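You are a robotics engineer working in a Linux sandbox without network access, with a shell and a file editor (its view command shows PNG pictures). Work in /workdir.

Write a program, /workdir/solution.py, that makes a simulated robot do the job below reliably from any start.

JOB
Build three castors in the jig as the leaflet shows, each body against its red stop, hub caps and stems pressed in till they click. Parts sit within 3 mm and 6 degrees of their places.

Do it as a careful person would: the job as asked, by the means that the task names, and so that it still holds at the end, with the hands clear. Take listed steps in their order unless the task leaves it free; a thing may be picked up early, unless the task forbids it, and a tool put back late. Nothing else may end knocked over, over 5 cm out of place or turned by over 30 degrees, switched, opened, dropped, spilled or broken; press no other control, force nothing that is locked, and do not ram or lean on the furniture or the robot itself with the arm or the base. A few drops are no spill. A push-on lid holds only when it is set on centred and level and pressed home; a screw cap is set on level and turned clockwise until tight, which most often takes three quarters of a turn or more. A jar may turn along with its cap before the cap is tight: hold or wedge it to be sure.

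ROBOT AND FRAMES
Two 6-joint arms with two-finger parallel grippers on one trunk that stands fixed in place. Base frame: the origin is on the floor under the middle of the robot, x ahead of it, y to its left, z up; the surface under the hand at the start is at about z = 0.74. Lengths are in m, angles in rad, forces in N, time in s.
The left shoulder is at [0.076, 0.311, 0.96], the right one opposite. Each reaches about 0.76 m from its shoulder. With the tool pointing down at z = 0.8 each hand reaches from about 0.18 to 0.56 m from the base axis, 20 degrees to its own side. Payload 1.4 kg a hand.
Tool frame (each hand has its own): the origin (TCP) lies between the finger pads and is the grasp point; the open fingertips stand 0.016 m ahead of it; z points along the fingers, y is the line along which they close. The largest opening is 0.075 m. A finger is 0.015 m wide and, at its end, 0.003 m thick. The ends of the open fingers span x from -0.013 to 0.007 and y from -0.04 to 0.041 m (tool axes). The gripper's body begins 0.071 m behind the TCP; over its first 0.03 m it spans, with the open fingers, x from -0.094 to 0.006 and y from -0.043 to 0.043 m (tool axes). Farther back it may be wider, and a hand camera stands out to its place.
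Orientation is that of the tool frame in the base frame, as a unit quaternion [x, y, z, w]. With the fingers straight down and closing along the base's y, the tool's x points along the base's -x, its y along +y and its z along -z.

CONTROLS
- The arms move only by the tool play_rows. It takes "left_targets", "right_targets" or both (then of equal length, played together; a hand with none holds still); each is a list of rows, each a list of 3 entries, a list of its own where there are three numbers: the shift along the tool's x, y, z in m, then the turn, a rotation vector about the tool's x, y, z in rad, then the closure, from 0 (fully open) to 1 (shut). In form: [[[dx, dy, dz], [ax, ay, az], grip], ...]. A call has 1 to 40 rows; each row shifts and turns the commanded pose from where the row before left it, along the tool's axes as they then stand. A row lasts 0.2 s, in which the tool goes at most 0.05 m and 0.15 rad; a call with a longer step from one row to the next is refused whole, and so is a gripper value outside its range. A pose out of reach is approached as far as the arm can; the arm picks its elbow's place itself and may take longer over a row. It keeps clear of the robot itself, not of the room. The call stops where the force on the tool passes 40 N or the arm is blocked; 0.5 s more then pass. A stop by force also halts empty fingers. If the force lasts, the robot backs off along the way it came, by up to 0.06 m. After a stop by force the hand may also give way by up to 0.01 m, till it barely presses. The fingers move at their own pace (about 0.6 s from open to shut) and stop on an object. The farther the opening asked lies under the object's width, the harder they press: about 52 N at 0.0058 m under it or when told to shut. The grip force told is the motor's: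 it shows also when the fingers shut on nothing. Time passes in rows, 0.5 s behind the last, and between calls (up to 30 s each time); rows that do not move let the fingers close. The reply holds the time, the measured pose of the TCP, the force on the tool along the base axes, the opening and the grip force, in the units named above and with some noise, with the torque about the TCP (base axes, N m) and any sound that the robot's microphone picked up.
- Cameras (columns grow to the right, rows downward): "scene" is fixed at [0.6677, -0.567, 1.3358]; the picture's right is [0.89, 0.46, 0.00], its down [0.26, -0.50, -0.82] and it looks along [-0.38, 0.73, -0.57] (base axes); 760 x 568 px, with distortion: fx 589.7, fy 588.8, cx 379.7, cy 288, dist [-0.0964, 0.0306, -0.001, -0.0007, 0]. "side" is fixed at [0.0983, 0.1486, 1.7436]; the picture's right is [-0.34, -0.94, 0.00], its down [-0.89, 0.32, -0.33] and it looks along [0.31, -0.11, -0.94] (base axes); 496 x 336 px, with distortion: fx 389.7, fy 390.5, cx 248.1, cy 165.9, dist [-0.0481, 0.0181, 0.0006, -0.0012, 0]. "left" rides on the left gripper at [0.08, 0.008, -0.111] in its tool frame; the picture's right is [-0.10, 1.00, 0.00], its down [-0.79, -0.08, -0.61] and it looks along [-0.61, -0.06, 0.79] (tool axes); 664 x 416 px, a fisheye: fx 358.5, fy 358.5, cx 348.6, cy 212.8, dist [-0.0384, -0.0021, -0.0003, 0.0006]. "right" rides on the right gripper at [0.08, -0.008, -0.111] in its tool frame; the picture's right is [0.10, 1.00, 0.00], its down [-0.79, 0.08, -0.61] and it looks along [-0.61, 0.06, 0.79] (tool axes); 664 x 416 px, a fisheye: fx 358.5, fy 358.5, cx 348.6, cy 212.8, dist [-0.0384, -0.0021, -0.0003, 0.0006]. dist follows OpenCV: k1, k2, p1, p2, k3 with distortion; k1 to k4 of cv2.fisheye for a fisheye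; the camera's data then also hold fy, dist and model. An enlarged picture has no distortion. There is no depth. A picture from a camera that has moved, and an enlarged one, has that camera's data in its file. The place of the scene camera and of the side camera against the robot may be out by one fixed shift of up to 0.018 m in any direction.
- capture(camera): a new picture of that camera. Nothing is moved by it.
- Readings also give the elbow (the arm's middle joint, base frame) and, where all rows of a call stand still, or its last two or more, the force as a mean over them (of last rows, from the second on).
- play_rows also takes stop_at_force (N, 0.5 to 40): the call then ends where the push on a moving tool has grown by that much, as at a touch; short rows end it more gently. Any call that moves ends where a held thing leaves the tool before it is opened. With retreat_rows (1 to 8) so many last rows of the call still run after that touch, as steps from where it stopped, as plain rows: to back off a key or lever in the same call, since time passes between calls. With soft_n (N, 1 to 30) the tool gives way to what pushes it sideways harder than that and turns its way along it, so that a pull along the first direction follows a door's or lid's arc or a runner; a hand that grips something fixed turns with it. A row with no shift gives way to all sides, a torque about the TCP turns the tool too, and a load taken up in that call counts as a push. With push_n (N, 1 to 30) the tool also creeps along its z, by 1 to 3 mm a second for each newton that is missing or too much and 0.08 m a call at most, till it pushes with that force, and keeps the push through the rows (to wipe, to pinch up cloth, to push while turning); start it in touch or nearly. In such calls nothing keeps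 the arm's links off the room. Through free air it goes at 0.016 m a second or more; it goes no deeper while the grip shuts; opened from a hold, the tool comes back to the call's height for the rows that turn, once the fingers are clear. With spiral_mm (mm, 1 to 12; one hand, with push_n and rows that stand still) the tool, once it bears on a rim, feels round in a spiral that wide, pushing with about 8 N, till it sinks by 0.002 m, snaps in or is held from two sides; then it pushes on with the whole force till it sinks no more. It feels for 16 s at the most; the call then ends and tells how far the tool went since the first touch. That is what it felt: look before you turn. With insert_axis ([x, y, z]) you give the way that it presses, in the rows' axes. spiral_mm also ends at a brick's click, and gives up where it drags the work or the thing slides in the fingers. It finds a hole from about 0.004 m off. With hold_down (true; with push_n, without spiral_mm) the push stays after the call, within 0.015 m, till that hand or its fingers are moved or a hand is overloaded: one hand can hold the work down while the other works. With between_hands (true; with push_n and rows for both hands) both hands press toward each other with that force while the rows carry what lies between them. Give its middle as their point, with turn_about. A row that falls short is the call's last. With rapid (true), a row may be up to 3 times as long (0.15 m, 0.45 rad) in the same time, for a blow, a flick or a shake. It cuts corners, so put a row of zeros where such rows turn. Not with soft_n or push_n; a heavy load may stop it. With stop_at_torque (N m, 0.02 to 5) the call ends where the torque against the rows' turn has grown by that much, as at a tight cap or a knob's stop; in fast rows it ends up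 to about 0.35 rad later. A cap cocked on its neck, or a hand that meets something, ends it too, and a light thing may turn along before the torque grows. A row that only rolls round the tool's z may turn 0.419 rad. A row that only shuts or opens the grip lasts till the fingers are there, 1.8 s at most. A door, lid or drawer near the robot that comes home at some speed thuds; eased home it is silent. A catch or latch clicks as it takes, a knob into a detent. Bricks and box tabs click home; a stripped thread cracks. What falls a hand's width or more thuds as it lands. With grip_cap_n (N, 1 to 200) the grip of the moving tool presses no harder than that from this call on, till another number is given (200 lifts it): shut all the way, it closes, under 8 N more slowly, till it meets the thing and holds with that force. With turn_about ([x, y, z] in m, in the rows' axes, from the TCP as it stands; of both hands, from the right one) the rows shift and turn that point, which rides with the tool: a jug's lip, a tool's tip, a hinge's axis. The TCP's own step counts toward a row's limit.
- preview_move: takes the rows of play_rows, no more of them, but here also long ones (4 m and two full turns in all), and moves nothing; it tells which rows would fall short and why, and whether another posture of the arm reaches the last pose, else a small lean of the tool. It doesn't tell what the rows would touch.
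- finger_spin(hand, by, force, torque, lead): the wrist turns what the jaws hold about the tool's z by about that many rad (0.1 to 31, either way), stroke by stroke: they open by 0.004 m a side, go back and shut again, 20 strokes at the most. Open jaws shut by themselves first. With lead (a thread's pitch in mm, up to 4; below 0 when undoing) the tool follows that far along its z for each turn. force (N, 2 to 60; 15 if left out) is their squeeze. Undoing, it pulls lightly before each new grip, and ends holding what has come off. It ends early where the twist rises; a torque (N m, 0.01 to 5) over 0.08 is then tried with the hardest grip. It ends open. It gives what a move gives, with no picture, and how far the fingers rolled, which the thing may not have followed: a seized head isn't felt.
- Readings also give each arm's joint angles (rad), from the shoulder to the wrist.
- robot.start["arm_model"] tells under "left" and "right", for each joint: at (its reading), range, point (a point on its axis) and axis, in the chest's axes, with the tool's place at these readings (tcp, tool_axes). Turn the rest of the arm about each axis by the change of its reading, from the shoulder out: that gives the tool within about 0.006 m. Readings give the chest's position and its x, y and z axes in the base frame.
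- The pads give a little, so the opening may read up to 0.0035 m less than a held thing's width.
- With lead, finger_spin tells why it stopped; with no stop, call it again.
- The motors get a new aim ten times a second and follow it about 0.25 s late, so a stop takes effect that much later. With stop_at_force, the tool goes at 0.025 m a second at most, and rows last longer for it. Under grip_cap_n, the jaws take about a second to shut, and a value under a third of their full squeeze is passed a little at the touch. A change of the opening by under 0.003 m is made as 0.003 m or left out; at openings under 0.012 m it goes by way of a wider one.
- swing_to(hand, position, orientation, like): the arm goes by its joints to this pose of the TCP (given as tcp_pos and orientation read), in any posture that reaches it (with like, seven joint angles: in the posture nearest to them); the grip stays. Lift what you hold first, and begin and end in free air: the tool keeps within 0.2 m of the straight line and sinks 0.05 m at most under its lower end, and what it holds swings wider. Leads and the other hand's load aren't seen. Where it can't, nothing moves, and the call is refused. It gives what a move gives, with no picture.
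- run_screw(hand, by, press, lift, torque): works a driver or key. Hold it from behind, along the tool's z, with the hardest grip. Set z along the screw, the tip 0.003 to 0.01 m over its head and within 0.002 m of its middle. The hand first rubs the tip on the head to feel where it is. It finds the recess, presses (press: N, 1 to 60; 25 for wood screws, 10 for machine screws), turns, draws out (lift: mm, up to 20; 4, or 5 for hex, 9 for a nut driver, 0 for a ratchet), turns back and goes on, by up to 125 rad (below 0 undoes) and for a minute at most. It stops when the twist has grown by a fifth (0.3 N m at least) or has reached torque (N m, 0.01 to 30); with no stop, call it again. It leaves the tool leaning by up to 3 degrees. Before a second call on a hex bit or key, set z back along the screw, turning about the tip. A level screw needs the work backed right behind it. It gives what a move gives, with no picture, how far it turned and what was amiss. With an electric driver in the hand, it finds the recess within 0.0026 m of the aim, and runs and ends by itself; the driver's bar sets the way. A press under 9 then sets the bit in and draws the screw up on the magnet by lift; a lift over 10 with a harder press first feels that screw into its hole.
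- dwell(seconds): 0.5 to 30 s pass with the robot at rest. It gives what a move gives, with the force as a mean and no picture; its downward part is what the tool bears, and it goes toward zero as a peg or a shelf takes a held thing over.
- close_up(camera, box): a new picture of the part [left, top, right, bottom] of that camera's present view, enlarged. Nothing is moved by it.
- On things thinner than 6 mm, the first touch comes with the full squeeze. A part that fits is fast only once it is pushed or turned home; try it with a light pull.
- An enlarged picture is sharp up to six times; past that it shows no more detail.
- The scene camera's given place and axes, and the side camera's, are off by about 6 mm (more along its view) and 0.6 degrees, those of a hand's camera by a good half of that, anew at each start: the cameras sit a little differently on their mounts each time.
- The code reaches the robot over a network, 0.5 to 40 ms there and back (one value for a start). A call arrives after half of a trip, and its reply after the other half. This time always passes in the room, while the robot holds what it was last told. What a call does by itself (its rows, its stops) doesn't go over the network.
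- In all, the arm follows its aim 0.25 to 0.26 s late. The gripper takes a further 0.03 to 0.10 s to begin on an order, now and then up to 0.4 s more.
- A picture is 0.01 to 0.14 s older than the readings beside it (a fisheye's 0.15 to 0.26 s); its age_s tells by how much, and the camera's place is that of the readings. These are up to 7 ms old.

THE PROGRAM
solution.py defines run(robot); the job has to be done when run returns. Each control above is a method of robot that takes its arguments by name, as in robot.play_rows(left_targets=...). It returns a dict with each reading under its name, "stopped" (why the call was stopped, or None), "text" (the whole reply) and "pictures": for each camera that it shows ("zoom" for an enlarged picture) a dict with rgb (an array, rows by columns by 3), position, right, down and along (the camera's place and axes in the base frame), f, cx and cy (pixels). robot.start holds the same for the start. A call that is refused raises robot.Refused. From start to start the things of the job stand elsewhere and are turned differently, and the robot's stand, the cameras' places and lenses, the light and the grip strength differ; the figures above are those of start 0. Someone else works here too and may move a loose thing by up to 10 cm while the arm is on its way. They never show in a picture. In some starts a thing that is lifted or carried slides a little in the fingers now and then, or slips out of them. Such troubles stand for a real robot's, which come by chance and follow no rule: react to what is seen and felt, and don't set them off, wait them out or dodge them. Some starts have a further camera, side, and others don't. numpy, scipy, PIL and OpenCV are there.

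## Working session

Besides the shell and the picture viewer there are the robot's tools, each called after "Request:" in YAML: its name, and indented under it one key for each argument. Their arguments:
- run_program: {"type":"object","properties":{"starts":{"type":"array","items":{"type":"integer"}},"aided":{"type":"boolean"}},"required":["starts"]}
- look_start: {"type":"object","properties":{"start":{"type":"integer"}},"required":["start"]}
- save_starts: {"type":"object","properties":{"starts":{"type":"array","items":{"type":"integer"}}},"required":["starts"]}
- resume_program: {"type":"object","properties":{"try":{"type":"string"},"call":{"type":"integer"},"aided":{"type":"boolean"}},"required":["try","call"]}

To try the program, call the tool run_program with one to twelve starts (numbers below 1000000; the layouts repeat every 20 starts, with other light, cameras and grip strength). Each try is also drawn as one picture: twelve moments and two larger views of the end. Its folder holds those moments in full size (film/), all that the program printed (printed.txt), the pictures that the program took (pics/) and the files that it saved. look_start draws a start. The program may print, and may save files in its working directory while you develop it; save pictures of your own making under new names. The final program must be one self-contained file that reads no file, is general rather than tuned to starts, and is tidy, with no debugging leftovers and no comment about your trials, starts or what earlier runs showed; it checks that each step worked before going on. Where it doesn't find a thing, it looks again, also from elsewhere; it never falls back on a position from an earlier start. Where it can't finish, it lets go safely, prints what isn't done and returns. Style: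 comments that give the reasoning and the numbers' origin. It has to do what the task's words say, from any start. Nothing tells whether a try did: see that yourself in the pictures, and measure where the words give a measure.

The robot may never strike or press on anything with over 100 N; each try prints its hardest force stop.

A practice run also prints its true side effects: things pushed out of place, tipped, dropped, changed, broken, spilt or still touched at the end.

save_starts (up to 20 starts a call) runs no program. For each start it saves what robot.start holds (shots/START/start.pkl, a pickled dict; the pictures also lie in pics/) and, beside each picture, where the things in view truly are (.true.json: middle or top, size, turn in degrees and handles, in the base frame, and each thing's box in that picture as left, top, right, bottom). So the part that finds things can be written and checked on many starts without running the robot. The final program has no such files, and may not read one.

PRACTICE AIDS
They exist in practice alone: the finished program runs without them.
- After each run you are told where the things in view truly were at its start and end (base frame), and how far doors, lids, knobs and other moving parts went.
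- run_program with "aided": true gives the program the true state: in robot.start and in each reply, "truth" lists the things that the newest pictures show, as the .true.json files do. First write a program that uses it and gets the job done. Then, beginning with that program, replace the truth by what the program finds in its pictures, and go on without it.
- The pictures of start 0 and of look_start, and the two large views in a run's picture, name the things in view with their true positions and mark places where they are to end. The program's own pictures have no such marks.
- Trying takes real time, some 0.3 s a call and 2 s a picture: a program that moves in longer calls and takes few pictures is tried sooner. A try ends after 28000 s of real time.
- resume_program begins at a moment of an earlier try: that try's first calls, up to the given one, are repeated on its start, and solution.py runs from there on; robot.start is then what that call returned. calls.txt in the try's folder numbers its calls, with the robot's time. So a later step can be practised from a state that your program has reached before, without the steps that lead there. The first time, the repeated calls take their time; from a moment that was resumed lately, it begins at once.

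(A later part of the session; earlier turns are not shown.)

```bash
cd /workdir && wc -l src/* && cat src/00_head.py src/10_shapes.py src/30_arm.py
```

```text
   102 src/00_head.py
   256 src/10_shapes.py
   183 src/20_vision.py
    49 src/25_search.py
   304 src/30_arm.py
   244 src/40_bench.py
   101 src/45_finding.py
   363 src/50_handling.py
   125 src/55_lookout.py
   291 src/60_job.py
  2018 total
"""Builds three castors in the jig, in the order of the leaflet."""
import itertools

import cv2
import numpy as np
from scipy.spatial import ConvexHull
from scipy.spatial.transform import Rotation

MM = 0.001
DEG = np.pi / 180
EX, EY, EZ = np.eye(3)


# ---------------------------------------------------------------- rigid motions

def pose(R=np.eye(3), p=(0, 0, 0)):
    T = np.eye(4)
    T[:3, :3], T[:3, 3] = R, p
    return T


def shift(x, y, z):
    return pose(p=(x, y, z))


def moved(T, d):
    """T carried along by d, which is given in the frame that T is given in."""
    return pose(T[:3, :3], T[:3, 3] + d)


def inv(T):
    return pose(T[:3, :3].T, -T[:3, :3].T @ T[:3, 3])


def skew(v):
    return np.array([[0, -v[2], v[1]], [v[2], 0, -v[0]], [-v[1], v[0], 0]])


def rot(v):
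    return cv2.Rodrigues(np.array(v, float))[0]


def rotvec(R):
    return Rotation.from_matrix(R).as_rotvec()


def nudge(x):
    """The motion that six small numbers (shift, turn) stand for."""
    return pose(rot(x[3:]), x[:3])


def gap(A, B):
    """The six numbers with B = A @ nudge(...)."""
    D = inv(A) @ B
    return np.r_[D[:3, 3], rotvec(D[:3, :3])]


def adjoint(T):
    """Carries a nudge from T's own frame into the frame that T is given in."""
    R = T[:3, :3]
    return np.block([[R, skew(T[:3, 3]) @ R], [np.zeros((3, 3)), R]])


def apply(T, P):
    return np.asarray(P, float) @ T[:3, :3].T + T[:3, 3]


def unit(v):
    return v / (np.linalg.norm(v, axis=-1, keepdims=True) + 1e-12)


def norm(v):
    return float(np.linalg.norm(v))


def wrap(a):
    return (a + np.pi) % (2 * np.pi) - np.pi


def heading(v):
    return float(np.arctan2(v[1], v[0]))


def nearest_rotation(M):
    U, _, V = np.linalg.svd(M)
    return U @ V


def swing(a, b):
    """The shortest turn that takes direction a to direction b."""
    c = np.cross(a, b)
    return rot(unit(c) * np.arctan2(norm(c), np.dot(a, b)))


def flat(x, y, z, yaw=0.0):
    return pose(rot(EZ * yaw), (x, y, z))


def spread(shift_sd, turn_sd):
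    """Root of a pose's covariance, from standard deviations along and about its axes."""
    return np.diag(np.r_[np.broadcast_to(shift_sd, 3), np.broadcast_to(turn_sd, 3)])


# ---------------------------------------------------------------- shapes
# All sizes were measured in enlarged pictures of the hand's camera, scaled by the 50 mm wheel.

# What an edge is known by: weights on the step of log R, G, B from outside to inside, and the step
# that counts in full. Ratios of colours hardly change with shadow, exposure or colour cast.
ANY, BLUE, RED, DARK, GREY, BRASS, LIGHT = range(7)
EDGE_WEIGHTS = np.array([[0, 0, 0], [-1, 0, 1], [1, -1, 0], [-1 / 3] * 3, [-1, 0, 1], [1, 0, -1], [1 / 3] * 3])
EDGE_STEP = np.array([0.20, 0.35, 0.40, 0.30, 0.25, 0.35, 0.25])


class Solid:
    """A convex piece. It hides what is behind it, and the hands keep clear of it."""

    def __init__(self, corners, pitch=4 * MM):
        hull = ConvexHull(corners)
        self.planes = np.unique(np.round(hull.equations, 6), axis=0)
        self.corners = hull.points[hull.vertices]
        self.middle = (self.corners.min(0) + self.corners.max(0)) / 2
        self.radius = np.linalg.norm(self.corners - self.middle, axis=1).max()
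        points = [self.corners]
        for i, others in enumerate(hull.neighbors):
            for k, j in enumerate(others):
                if j > i and hull.equations[i, :3] @ hull.equations[j, :3] < 0.999:
                    a, b = hull.points[np.delete(hull.simplices[i], k)]
                    points.append(np.linspace(a, b, int(norm(b - a) / pitch) + 2)[1:-1])
        self.points = np.vstack(points)

    def distance(self, P):
        return (P @ self.planes[:, :3].T + self.planes[:, 3]).max(-1)

    def blocks(self, eye, P, margin):
        a = self.planes[:, :3] @ eye + self.planes[:, 3] - margin
        b = P @ self.planes[:, :3].T + self.planes[:, 3] - margin
        t = a / np.where(np.abs(a - b) < 1e-12, 1e-12, a - b)
        enter = np.where((a > 0) & (b <= 0), t, 0).max(1)
        leave = np.where((a <= 0) & (b > 0), t, 1).min(1)
        return (enter < leave) & ~((a > 0) & (b > 0)).any(1)


def drum(r, z0, z1, x=0.0, y=0.0):
    a = np.arange(16) * np.pi / 8
    return Solid(MM * np.array([(x + r * np.cos(t), y + r * np.sin(t), z) for t in a for z in (z0, z1)]))


def block(x0, x1, y0, y1, z0, z1, pitch=4 * MM):
    return Solid(MM * np.array(list(itertools.product((x0, x1), (y0, y1), (z0, z1))), float), pitch)


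class Shape:
    """A thing as the cameras see it: sampled edges, each between two faces, and its solids.

    An edge is an outline where just one of its faces is turned to the eye and a crease where both
    are. Each use is given as (kind of edge, coarsest picture that shows it in mm a pixel) or None.
    """

    def __init__(self, name, solids):
        self.name, self.solids = name, solids
        self.samples, self.limbs = np.zeros((0, 17)), []

    def add(self, P, along, face_a, face_b, outline, crease, group):
        uses = np.r_[outline or (0, 0), crease or (0, 0), group]
        columns = [np.broadcast_to(v, (len(P), 3)) for v in (P * MM, along, face_a, face_b)]
        self.samples = np.vstack([self.samples, np.hstack(columns + [np.tile(uses, (len(P), 1))])])

    def line(self, a, b, face_a, face_b, outline=None, crease=None, n=10, group=0):
        a, b = np.array(a, float), np.array(b, float)
        self.add(np.linspace(a, b, n + 2)[1:-1], unit(b - a), face_a, face_b, outline, crease, group)

    def circle(self, r, z, face_a, face_b, outline=None, crease=None, n=48, at=(0, 0), arc=(0, 360),
               frame=np.eye(4), group=0):
        """Faces are given as the (radial, axial) parts of their normals."""
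        a = np.radians(arc[0] + (np.arange(n) + 0.5) / n * (arc[1] - arc[0]))
        out = np.c_[np.cos(a), np.sin(a), 0 * a]
        R = frame[:3, :3]
        faces = [unit(out * f[0] + EZ * f[1]) @ R.T for f in (face_a, face_b)]
        self.add(apply(frame, out * r + [*at, z]), np.cross(EZ, out) @ R.T, *faces, outline, crease, group)

    def limb(self, r, z0, z1, kind, n=10, group=0):
        """The two sides of a cylinder about z, which wander with the eye."""
        self.limbs.append((r * MM, np.linspace(z0, z1, n) * MM, kind, group))

    def edges(self, eye, mm_per_pixel):
        """Points, tangents, outward directions, kinds and groups of the edges that face the eye."""
        S = self.samples
        P, along, A, B = S[:, :3], S[:, 3:6], S[:, 6:9], S[:, 9:12]
        view = unit(eye - P)
        fa, fb = (A * view).sum(1), (B * view).sum(1)
        outline = (fa * fb <= 0) & (S[:, 13] >= mm_per_pixel)
        # A crease beside a face seen edge-on runs into the next edge, so it needs some width.
        crease = (np.minimum(fa, fb) > 0.12) & (S[:, 15] >= mm_per_pixel)
        keep = outline | crease
        rows = [np.c_[P, along, np.where(outline[:, None], A + B, A - B),
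                      np.where(outline, S[:, 12], S[:, 14]), S[:, 16]][keep]]
        for r, z, kind, group in self.limbs:
            if np.hypot(*eye[:2]) > 1.5 * r:
                for side in (-1, 1):
                    a = heading(eye) + side * np.arccos(r / np.hypot(*eye[:2]))
                    out = np.array([np.cos(a), np.sin(a), 0])
                    rows.append(np.c_[out * r + np.outer(z, EZ), np.tile(np.r_[EZ, out, kind, group], (len(z), 1))])
        E = np.vstack(rows)
        for solid in self.solids:
            E = E[~solid.blocks(eye, E[:, :3], -0.7 * MM)]
        return E[:, :3], E[:, 3:6], E[:, 6:9], E[:, 9].astype(int), E[:, 10].astype(int)


UP, DOWN, OUT, IN, UP_OUT, DOWN_OUT, UP_IN = (0, 1), (0, -1), (1, 0), (-1, 0), (1, 1), (1, -1), (-1, 1)
ALWAYS = 9.0
PITCH = 90 * MM            # between nests, along the jig's y
PLATE = 10.2 * MM          # the jig's frame lies on the board, under the middle nest
BOARD = 8.5 * MM           # the board's top over the table's
NEST_FLOOR = PLATE + 2.8 * MM
AXLE_LENGTH, WHEEL_HEIGHT, BODY_HEIGHT, CAP_HEIGHT, STEM_LENGTH = 63 * MM, 17 * MM, 18 * MM, 12 * MM, 46 * MM
STEM_PIN = 20 * MM         # the plain end, up to the collar, goes into the body
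COLLAR = 23.6 * MM         # from the stem's outer end to its collar, which stands 2.5 mm proud of the shank
STOP_BACK = 14.5 * MM
SOCKET = np.array([-40, -23, 9]) * MM


def jig_shape():
    top = PLATE / MM
    solids = [block(-50, 50, -144, 135, 0, top, 10 * MM)]
    for y in (-90, 0, 90):
        solids.append(block(2.5, 14.5, y - 39, y - 27, top, top + 35.5))
    s = Shape('jig', solids)
    s.rings = [drum(30, top, top + 9.2, y=y) for y in (-90, 0, 90)]
    for k, y in enumerate((-90, 0, 90)):
        ring = dict(at=(0, y), group=k)
        s.circle(29.94, top, OUT, DOWN, (BLUE, ALWAYS), **ring)
        s.circle(29.94, top + 9.2, UP, OUT, (BLUE, ALWAYS), (ANY, 0.25), **ring)
        s.circle(25.55, top + 8.3, UP_IN, IN, None, (ANY, 0.25), **ring)
        s.circle(10.57, top + 0.65, IN, DOWN, (BLUE, ALWAYS), n=24, **ring)
        # The stop's edges are rounded, which draws its outline in by 0.3 mm.
        corners = [(2.7, y - 38.9), (14.15, y - 38.9), (14.15, y - 27.1), (2.7, y - 27.1)]
        normals = [-EY, EX, EY, -EX]
        for i, (a, b) in enumerate(zip(corners, corners[1:] + corners[:1])):
            s.line((*a, top + 35.3), (*b, top + 35.3), EZ, normals[i], (RED, ALWAYS), n=6, group=k)
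            s.line((*a, top + 11), (*a, top + 35), normals[i], normals[i - 1], (RED, ALWAYS), n=10, group=k)
    return s


def wheel_shape():
    s = Shape('wheel', [drum(25, 1.8, 15.2), drum(23.2, 0, 17)])
    s.circle(21.15, 17, UP, IN, (LIGHT, ALWAYS), (LIGHT, ALWAYS), n=72)
    s.circle(23.2, 17, UP, UP_OUT, (ANY, ALWAYS), None)
    s.circle(25, 15.2, UP_OUT, OUT, (ANY, ALWAYS), (ANY, 0.3))
    s.circle(25, 1.8, OUT, DOWN_OUT, (ANY, ALWAYS))
    s.circle(23.2, 0, DOWN_OUT, DOWN, (ANY, 0.3))
    s.circle(9, 17.1, UP, OUT, (ANY, 0.3), None, n=24)
    s.circle(4.35, 15.9, UP_IN, IN, (LIGHT, 0.3), (LIGHT, 0.3), n=20)
    s.limb(25, 3, 14, ANY, 6)
    return s


def body_shape():
    """Origin in the bore on the underside; the socket looks along -x."""
    a, b = np.array([-26.1, -12.2]), np.array([2.0, -22.3])
    arc = [heading(p) % (2 * np.pi) + side * np.arccos(20 / norm(p)) for p, side in ((b, 1), (a, -1))]
    arc[0] -= 2 * np.pi
    tb, ta = [20 * np.array([np.cos(t), np.sin(t)]) for t in arc]
    rim = [20 * np.array([np.cos(t), np.sin(t)]) for t in np.linspace(*arc, 11)] + [a, b]
    s = Shape('body', [Solid(MM * np.array([(*p, z) for p in rim for z in (0, 18)])), block(-40, 2, -34, -12, 0, 18)])
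    s.circle(19.75, 18, UP, OUT, (DARK, ALWAYS), (ANY, 0.3), n=48, arc=np.degrees(arc))
    s.circle(19.92, 0.4, OUT, DOWN, (DARK, ALWAYS), n=48, arc=np.degrees(arc))
    chain = [ta, a, (-40, -12.2), (-40, -34), (2, -34), b, tb]
    normals = [unit(np.array([q[1] - p[1], p[0] - q[0], 0])) for p, q in zip(chain, chain[1:])]
    for p, q, face in zip(chain, chain[1:], normals):
        n = int(norm(np.subtract(q, p)) / 1.8)
        s.line((*p, 18) - 0.12 * face, (*q, 18) - 0.12 * face, EZ, face, (DARK, ALWAYS), (ANY, 0.3), n)
        s.line((*p, 0.25), (*q, 0.25), face, -EZ, (DARK, ALWAYS), None, n)
    for i in (2, 3, 4):
        corner = np.array(chain[i]) - 0.3 * (normals[i] + normals[i - 1])[:2]
        s.line((*corner, 0), (*corner, 18), normals[i], normals[i - 1], (DARK, ALWAYS), n=8)
    s.circle(4.66, 18, UP, IN, (LIGHT, 0.7), (LIGHT, 0.3), n=24)
    s.circle(5.2, -0.3, UP, IN, (ANY, 0.3), (ANY, 0.3), n=32, frame=pose(rot(-EY * np.pi / 2), SOCKET / MM), group=1)
    return s


def axle_shape():
    """Origin under the head, z towards the tip."""
    s = Shape('axle', [drum(10, 0, 2.5), drum(4, 0, 63)])
    s.circle(9.93, 0.25, OUT, DOWN, (ANY, ALWAYS), (ANY, 0.3), n=32, group=1)
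    s.circle(9.93, 2.25, UP, OUT, (ANY, ALWAYS), (ANY, 0.3), n=32, group=1)
    s.circle(4, 61.4, UP_OUT, OUT, (ANY, ALWAYS), (ANY, 0.3), n=16, group=2)
    s.circle(2.5, 63, UP, UP_OUT, (ANY, ALWAYS), (ANY, 0.3), n=16, group=2)
    s.limb(4, 5, 60, ANY, 24)
    return s


def cap_shape():
    s = Shape('cap', [drum(11, 0, 8.5), drum(9.5, 8, 11)])
    s.circle(10.95, 0.3, OUT, DOWN, (RED, ALWAYS))
    s.circle(10.97, 8.1, (1, 0.4), OUT, (RED, ALWAYS), None)
    s.circle(9.5, 11, UP, (1, 0.4), (RED, ALWAYS), (ANY, 0.15))
    s.limb(10.92, 1, 7.5, RED, 6)
    return s


def stem_shape():
    """Origin at the end with the brass ring, z towards the plain end."""
    s = Shape('stem', [drum(5.5, 0.5, 24), drum(8, 23.6, 26), drum(5, 26, 45.5)])
    s.circle(4.5, 0, DOWN_OUT, DOWN, (ANY, ALWAYS), (ANY, 0.3), n=20)
    s.circle(5.52, 1, OUT, DOWN_OUT, (ANY, ALWAYS), (ANY, 0.3), n=20)
    s.circle(5.55, 5.05, (1, -0.01), (1, 0.01), None, (BRASS, ALWAYS), n=24, group=1)
    s.circle(5.55, 8.1, (1, 0.01), (1, -0.01), None, (BRASS, ALWAYS), n=24, group=1)
    s.circle(8, 23.6, OUT, DOWN, (ANY, ALWAYS), (ANY, 0.3), n=32)
    s.circle(8, 25.7, UP, OUT, (ANY, ALWAYS), (ANY, 0.3), n=32)
    s.circle(4.95, 44.6, UP_OUT, OUT, (ANY, ALWAYS), None, n=20, group=2)
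    s.circle(3.5, 46, UP, UP_OUT, (ANY, ALWAYS), None, n=20, group=2)
    s.limb(5.53, 2, 22, ANY, 12)
    s.limb(5.02, 28, 44, ANY, 10, group=2)
    return s


JIG, WHEEL, BODY, AXLE, CAP, STEM = jig_shape(), wheel_shape(), body_shape(), axle_shape(), cap_shape(), stem_shape()


# A finger's cross-sections in the tool frame: z, x of its back, y of its pad and of its outside (mm).
FINGER = [(16, -6, 0, 2.0), (-13, -32.5, 0.4, 7.5), (-41, -60, 1.8, 18.5), (-71, -94, 2.5, 25)]
FINGER_FRONT = 6
FINGER_TIP = 16 * MM
WIDEST = 75 * MM


def finger_solids(side):
    rings = [[(x, side * y, z) for x in (FINGER_FRONT, back) for y in (pad, outside)] for z, back, pad, outside in FINGER]
    return [Solid(MM * np.array(a + b, float), pitch) for a, b, pitch in zip(rings, rings[1:], (2 * MM, 4 * MM, 6 * MM))]


FINGERS = {side: finger_solids(side) for side in (-1, 1)}
# The slide, the wrist, the camera's boom and the camera (either hand's).
PALM = [block(-96, 8, -43, 43, -93, -71, 8 * MM), block(-125, -13, -33, 33, -250, -93, 15 * MM),
        block(-15, 80, -14, 14, -130, -116, 8 * MM), block(70, 110, -22, 22, -142, -103, 8 * MM)]


def hand_solids(opening):
    """(solid, pose in the tool frame) for the whole hand."""
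    return ([(s, shift(0, side * opening / 2, 0)) for side in (-1, 1) for s in FINGERS[side]]
            + [(s, np.eye(4)) for s in PALM])


def open_fingers_shape():
    """The outline of the wide open fingers, by which the camera's true place on the hand is found."""
    s = Shape('fingers', [])
    outline = [((5.7, 2.3, 14), (5.7, 6.9, -12), (1, 0, 0), (-0.5, 1, 0.2), 16),
               ((5.7, 8.3, -16), (5.7, 17.4, -38), (1, 0, 0), (-0.5, 1, 0.4), 12),
< truncated lines 361-383 >
...tion):
    """A step did not go as it should have."""


class Stopped(Trouble):
    """The robot ended a move early."""


class Hopeless(Trouble):
    """Another try would not help."""


class Linkage:
    """An arm as its readings describe it, in the chest's frame: a turret, three parallel joints, a wrist."""

    def __init__(self, model):
        at, point, axis, ends = (np.array(model[k], float)[JOINTS] for k in ('at', 'point', 'axis', 'range'))
        tool = nearest_rotation(np.transpose(model['tool_axes']))
        self.foot = np.r_[point[0, :2], point[1, 2]]
        self.inset = norm(point[1] - self.foot)
        self.upper, self.fore = norm(point[2] - point[1]), norm(point[3] - point[2])
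        side = np.cross(EZ, unit((point[3] - self.foot) * [1, 1, 0]))
        link = rot(side * at[1:4].sum()) @ EZ
        self.sign = np.sign([axis[0, 2], *(axis[1:4] @ side), axis[4] @ np.cross(link, side), -axis[5] @ tool[:, 2]])
        forearm = point[3] - point[2]
        self.crook = np.arctan2(forearm @ np.cross(side, EZ), forearm[2]) - at[1] - at[2]
        self.link = (point[4] - point[3]) @ link
        self.offset = tool.T @ (model['tcp'] - point[3] - self.link * link)
        self.low, self.high = np.sort((ends - STRAIGHT[:, None]) * self.sign[:, None]).T

    def angles(self, read):
        return self.sign * (np.array(read)[JOINTS] - STRAIGHT)

    def forward(self, a):
        """The tool's pose, and the axis of each joint and a point on it."""
        turret = rot(EZ * a[0])
        slopes = np.cumsum(a[1:4]) + [0, self.crook, 0]
        steps = (np.outer(np.sin(slopes), turret[:, 0]) + np.outer(np.cos(slopes), EZ)) * np.c_[[self.upper, self.fore, self.link]]
        points = np.cumsum(np.vstack([self.foot, self.inset * turret[:, 0], steps, np.zeros(3)]), 0)
        pitched = turret @ rot(EY * (slopes[2] - np.pi))
        leaned = pitched @ rot(EX * a[4])
        R = leaned @ rot(EZ * a[5]) @ FINGERS_DOWN
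        axes = np.array([EZ, *[turret[:, 1]] * 3, pitched[:, 0], leaned[:, 2]])
        return pose(R, points[5] + R @ self.offset), axes, points

    def inverse(self, T):
        """The angles that put the tool there, with the elbow up; None beyond the arm's length."""
        centre = T[:3, 3] - T[:3, :3] @ self.offset - self.foot
        turret = heading(centre)
        M = rot(-EZ * turret) @ T[:3, :3] @ FINGERS_DOWN
        slope = np.pi + np.arctan2(M[0, 2], M[2, 2])
        out = np.hypot(*centre[:2]) - self.inset - self.link * np.sin(slope)
        up = centre[2] - self.link * np.cos(slope)
        c = (out**2 + up**2 - self.upper**2 - self.fore**2) / (2 * self.upper * self.fore)
        if abs(c) > 0.999:
            return None
        bend = np.arccos(c)
        shoulder = np.arctan2(out, up) - np.arctan2(self.fore * np.sin(bend), self.upper + self.fore * c)
        elbow = bend - self.crook
        return np.array([turret, shoulder, elbow, slope - shoulder - elbow,
                         -np.arcsin(np.clip(M[1, 2], -1, 1)), np.arctan2(M[1, 0], M[1, 1])])

    def bend(self, a):
        return a[2] + self.crook

    def room(self, a):
        """How far the nearest joint is from its end; the stretched elbow counts as an end."""
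        return min((a - self.low).min(), (self.high - a).min(), self.bend(a) - 0.25)

    def weight(self, a):
        """Gravity's torque on each joint, from rough masses; the calibration takes up their errors."""
        T, axes, p = self.forward(a)
        centres = np.array([(p[1] + p[2]) / 2, (p[2] + p[3]) / 2, p[4], p[5], apply(T, (-0.04, 0, -0.09))])
        masses = np.array([1.3, 1.0, 0.45, 0.4, 0.7])
        beyond = np.triu(np.ones((6, 5)), -1) * masses
        arms = beyond @ centres - beyond.sum(1)[:, None] * p
        return (np.cross(arms, -9.81 * EZ) * axes).sum(1)


class Calibration:
    """Where the hand truly is in the jig's frame, learnt from every picture that shows the jig.

    The unknowns are the chest's pose (6), the zero of each joint (6), how much more each link sags
    than usual (6) and the camera's place on the hand (6).
    """

    def __init__(self, linkage, chest, mount):
        self.linkage, self.chest_guess, self.mount_guess = linkage, chest, mount
        self.prior = np.diag(np.r_[0.03, 0.03, 0.015, 0.003, 0.003, 0.08, 0.015, 0.025, 0.025, 0.04, 0.04, 0.06,
                                   FLEX * 0.5, [3 * MM] * 3, [0.3 * DEG] * 3]**2)
        self.sightings = []
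        self.adopt(np.zeros(24), self.prior)

    def adopt(self, x, cov):
        self.x, self.cov = x, cov
        self.chest, self.mount = self.chest_guess @ nudge(x[:6]), self.mount_guess @ nudge(x[18:])

    def set_mount(self, mount, cov):
        self.mount_guess, self.prior[18:, 18:] = mount, cov
        self.adopt(np.r_[self.x[:18], np.zeros(6)], self.prior)

    def error(self, weight):
        return self.x[6:12] + (FLEX + self.x[12:18]) * weight

    def frames(self, a, weight=None):
        """The tool's pose, and each joint's twist (shift of the jig's origin, turn) as a column."""
        T, axes, points = self.linkage.forward(a + self.error(self.linkage.weight(a) if weight is None else weight))
        axes = axes @ self.chest[:3, :3].T
        return self.chest @ T, np.hstack([np.cross(apply(self.chest, points), axes), axes]).T

    def solve(self, T):
        a = self.linkage.inverse(inv(self.chest) @ T)
        return None if a is None else a - self.error(self.linkage.weight(a - self.x[6:12]))

    def linear(self, a, weight):
        T, twists = self.frames(a, weight)
        camera = T @ self.mount
        H = np.hstack([adjoint(self.chest), twists, twists * weight, adjoint(camera)])
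        return camera, H, (twists * PLAY**2) @ twists.T

    def camera(self, a):
        """The camera's pose at these readings, and its covariance as a twist of the jig's frame."""
        camera, H, play = self.linear(a, self.linkage.weight(a))
        return camera, H @ self.cov @ H.T + play

    def learn(self, a, camera, cov):
        self.sightings.append((a, self.linkage.weight(a), camera, cov))
        for _ in range(4 if len(self.sightings) < 8 else 1):
            information = np.linalg.inv(self.prior)
            pull = -information @ self.x
            for a, weight, seen, cov in self.sightings:
                expected, H, play = self.linear(a, weight)
                miss = gap(np.eye(4), seen @ inv(expected))
                W = np.linalg.inv(cov + play)
                if len(self.sightings) > 4:
                    W /= 1 + miss @ W @ miss / 30    # a wild sighting counts for little
                information, pull = information + H.T @ W @ H, pull + H.T @ W @ miss
            cov = np.linalg.inv(information)
            self.adopt(self.x + cov @ pull, cov)


class Arm:
    """Moves one arm by aims for its joints, since friction, stiffness and sag are all a matter of joints."""

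    def __init__(self, robot, side, sounds):
        self.robot, self.side, self.sounds = robot, side, sounds
        self.linkage = Linkage(robot.start['arm_model'][side])
        self.chest = pose(nearest_rotation(np.transpose(robot.start['chest axes'])), robot.start['chest position'])
        self.read(robot.start)
        self.aim, self.command, self.in_step = self.angles.copy(), None, False
        self.lens = Picture(robot.start['pictures'][side])
        self.calibration = Calibration(self.linkage, self.chest, inv(self.read_pose) @ self.lens.read_pose)
        self.drift = np.eye(4)       # what the last picture showed beyond the calibration
        self.band = np.array([-FRICTION, FRICTION])    # each joint's lag when it slides either way
        self.closure, self.squeeze = 0.0, 200
        self.held, self.grasp = None, None

    def call(self, control, **arguments):
        try:
            reply = getattr(self.robot, control)(**arguments)
        except self.robot.Refused as refusal:
            self.in_step = False
            raise Trouble(f'{control} was refused: {refusal}') from None
        self.sounds += [line for line in reply['text'].splitlines() if line.startswith('heard')]
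        return reply

    def read(self, reply):
        self.reply = reply
        self.opening = reply[self.side + '_opening']
        self.read_pose = pose(Rotation.from_quat(reply[self.side + '_orientation']).as_matrix(), reply[self.side + '_tcp_pos'])
        # The angles are rounded to 1 mrad, the TCP to 0.1 mm: it gives the long links another digit.
        a = self.linkage.angles(reply[self.side + '_joint angles'])
        T, axes, points = self.linkage.forward(a)
        J = np.cross(axes, T[:3, 3] - points).T
        miss = apply(inv(self.chest), self.read_pose[:3, 3]) - T[:3, 3]
        self.angles = a + J.T @ np.linalg.solve(J @ J.T + 0.02 * np.eye(3), miss)

    def tool(self, a=None):
        return self.drift @ self.calibration.frames(self.angles if a is None else a)[0]

    def solve(self, T, room=0.03):
        a = self.calibration.solve(inv(self.drift) @ T)
        return a if a is not None and self.linkage.room(a) > room else None

    def levers(self, point):
        """How a point of the hand moves, and how the hand turns, for each joint."""
        twists = self.calibration.frames(self.angles)[1]
        return np.vstack([twists[:3] - skew(point) @ twists[3:], twists[3:]])

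    def get_in_step(self):
        """Rows are relative to a commanded pose that no reading tells; swing_to sets it outright."""
        self.aim = self.angles + self.bias
        T = self.chest @ self.linkage.forward(self.aim)[0]
        T[:3, 3] = T[:3, 3].round(4)
        self.command = inv(self.chest) @ T
        self.read(self.call('swing_to', hand=self.side, position=T[:3, 3].tolist(),
                            orientation=Rotation.from_matrix(T[:3, :3]).as_quat().tolist(),
                            like=self.reply[self.side + '_joint angles']))
        self.in_step = True

    def play(self, aims, closures=None, rest=1):
        """One row for each aim, then rows of rest."""
        aims = list(aims) + [aims[-1] if len(aims) else self.aim] * rest
        closures = list(closures or [self.closure])
        closures += closures[-1:] * (len(aims) - len(closures))
        rows = []
        for aim, closure in zip(aims, closures):
            start = self.command
            step = gap(start, self.linkage.forward(aim)[0])
            parts = int(max(norm(step[:3]) / 0.047, norm(step[3:]) / 0.145)) + 1
            for k in range(1, parts + 1):
                # The robot takes four decimals of a row; what is rounded off goes into the next one.
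                row = gap(self.command, start @ nudge(step * k / parts)).round(4) * (aim is not self.aim)
                self.command = self.command @ nudge(row)
                rows.append([*row.reshape(2, 3).tolist(), closure])
            self.aim = aim
        self.closure, self.aim = closures[-1], aims[-1].copy()
        for first in range(0, len(rows), 40):
            self.read(self.call('play_rows', **{self.side + '_targets': rows[first:first + 40]}, grip_cap_n=self.squeeze))
            if self.reply['stopped']:
                self.aim, self.in_step = self.angles + self.bias, False
                raise Stopped(self.reply['stopped'])

    def clicked(self):
        return any('snap' in sound or 'click' in sound for sound in self.sounds)

    @property
    def bias(self):
        return self.band.mean(0)

    def follow(self, path, pace=30 * MM, free=True, closure=None):
        """Goes through these angles at up to `pace` a row, each aim ahead of its joint by the friction."""
        path = np.array([self.angles, *path])
        # A joint's turn is counted as the way it takes the tool; the wrist's somewhat more, for the turn itself.
        way = np.r_[0, np.cumsum(np.abs(np.diff(path, axis=0) * [0.5, 0.45, 0.4, 0.3, 0.3, 0.25]).max(1) + 1e-9)]
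        rows = int(way[-1] / pace * 1.5) + 2
        marks = way[-1] * (1 - np.cos(np.linspace(0, np.pi, rows + 1))) / 2
        points = np.column_stack([np.interp(marks, way, column) for column in path.T])
        lag, aims, slid = self.aim - self.angles, [], np.zeros(6)
        for before, point in zip(points, points[1:]):
            lag = np.clip(lag + (point - before) / 1.5e-3 * FRICTION, *self.band)
            slid = np.where(slid * (point - before) < 0, 0, slid) + point - before
            aims.append(point + lag)
        self.play(aims, None if closure is None else [closure], rest=1)
        if free:
            # Friction changes with posture and load, so each joint that slid a good way tells it anew.
            self.band += 0.4 * np.array([slid < -0.012, slid > 0.012]) * np.clip(points[-1] - self.angles, -0.01, 0.01)
            self.band[1] = np.maximum(self.band[1], self.band[0])

    def line(self, start, end):
        """The angles along a straight line of the tool."""
        step = gap(start, end)
        count = int(max(norm(step[:3]) / 0.01, norm(step[3:]) / 0.05)) + 1
        path = [self.solve(start @ nudge(step * k / count), 0.0) for k in range(1, count + 1)]
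        if any(a is None for a in path):
            raise Trouble('the way leads out of reach')
        return path

    def glide(self, T, pace=10 * MM, free=True):
        self.follow(self.line(self.tool(), T), pace, free)

    def steer(self, point, *steps):
        """The angles that shift a point of the hand by each of these short steps, with the last two
        joints left alone: asked for a mere few mrad, they would stick and then jump by a millimetre."""
        links = np.array([[1, 0, 0], [0, 1, 0], [0, 0, 1], [0, -1, -1], [0, 0, 0], [0, 0, 0]])
        J = self.levers(point)[:3] @ links
        return [self.angles + links @ np.linalg.solve(J, step) for step in steps]

    def relax(self):
        """Takes any load off the hand, so that it stays where it is when the fingers let go."""
        self.play(np.linspace(self.aim, self.angles + self.bias, 3)[1:], rest=0)

    def set_opening(self, opening):
        closure = float(np.clip(1 - opening / WIDEST, 0, 1))
        self.play([self.aim] * 3, [closure], rest=0)

    def pushing(self, point, force):
        """How far beyond their place the joints are to be aimed to push with this force at this point.

        The wrist is so soft (0.2 N/mm sideways) that a push by a shifted tool pose would twist the work."""
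        return (self.levers(point)[:3].T @ force) * (1 / STIFFNESS + FLEX)

    def give(self, point, force):
        """How much farther than it is the point is read while it pushes with this force."""
        J = self.levers(point)[:3]
        return J @ (J.T @ force * FLEX)

    def load(self, point):
        """The force that the hand exerts at this point, from the joints' lag; friction blurs it by 2 N."""
        lag = self.aim - self.angles - self.bias
        J = self.levers(point)[:3].T / (STIFFNESS * FRICTION)[:, None]
        return np.linalg.lstsq(J, lag / FRICTION, rcond=None)[0]
```

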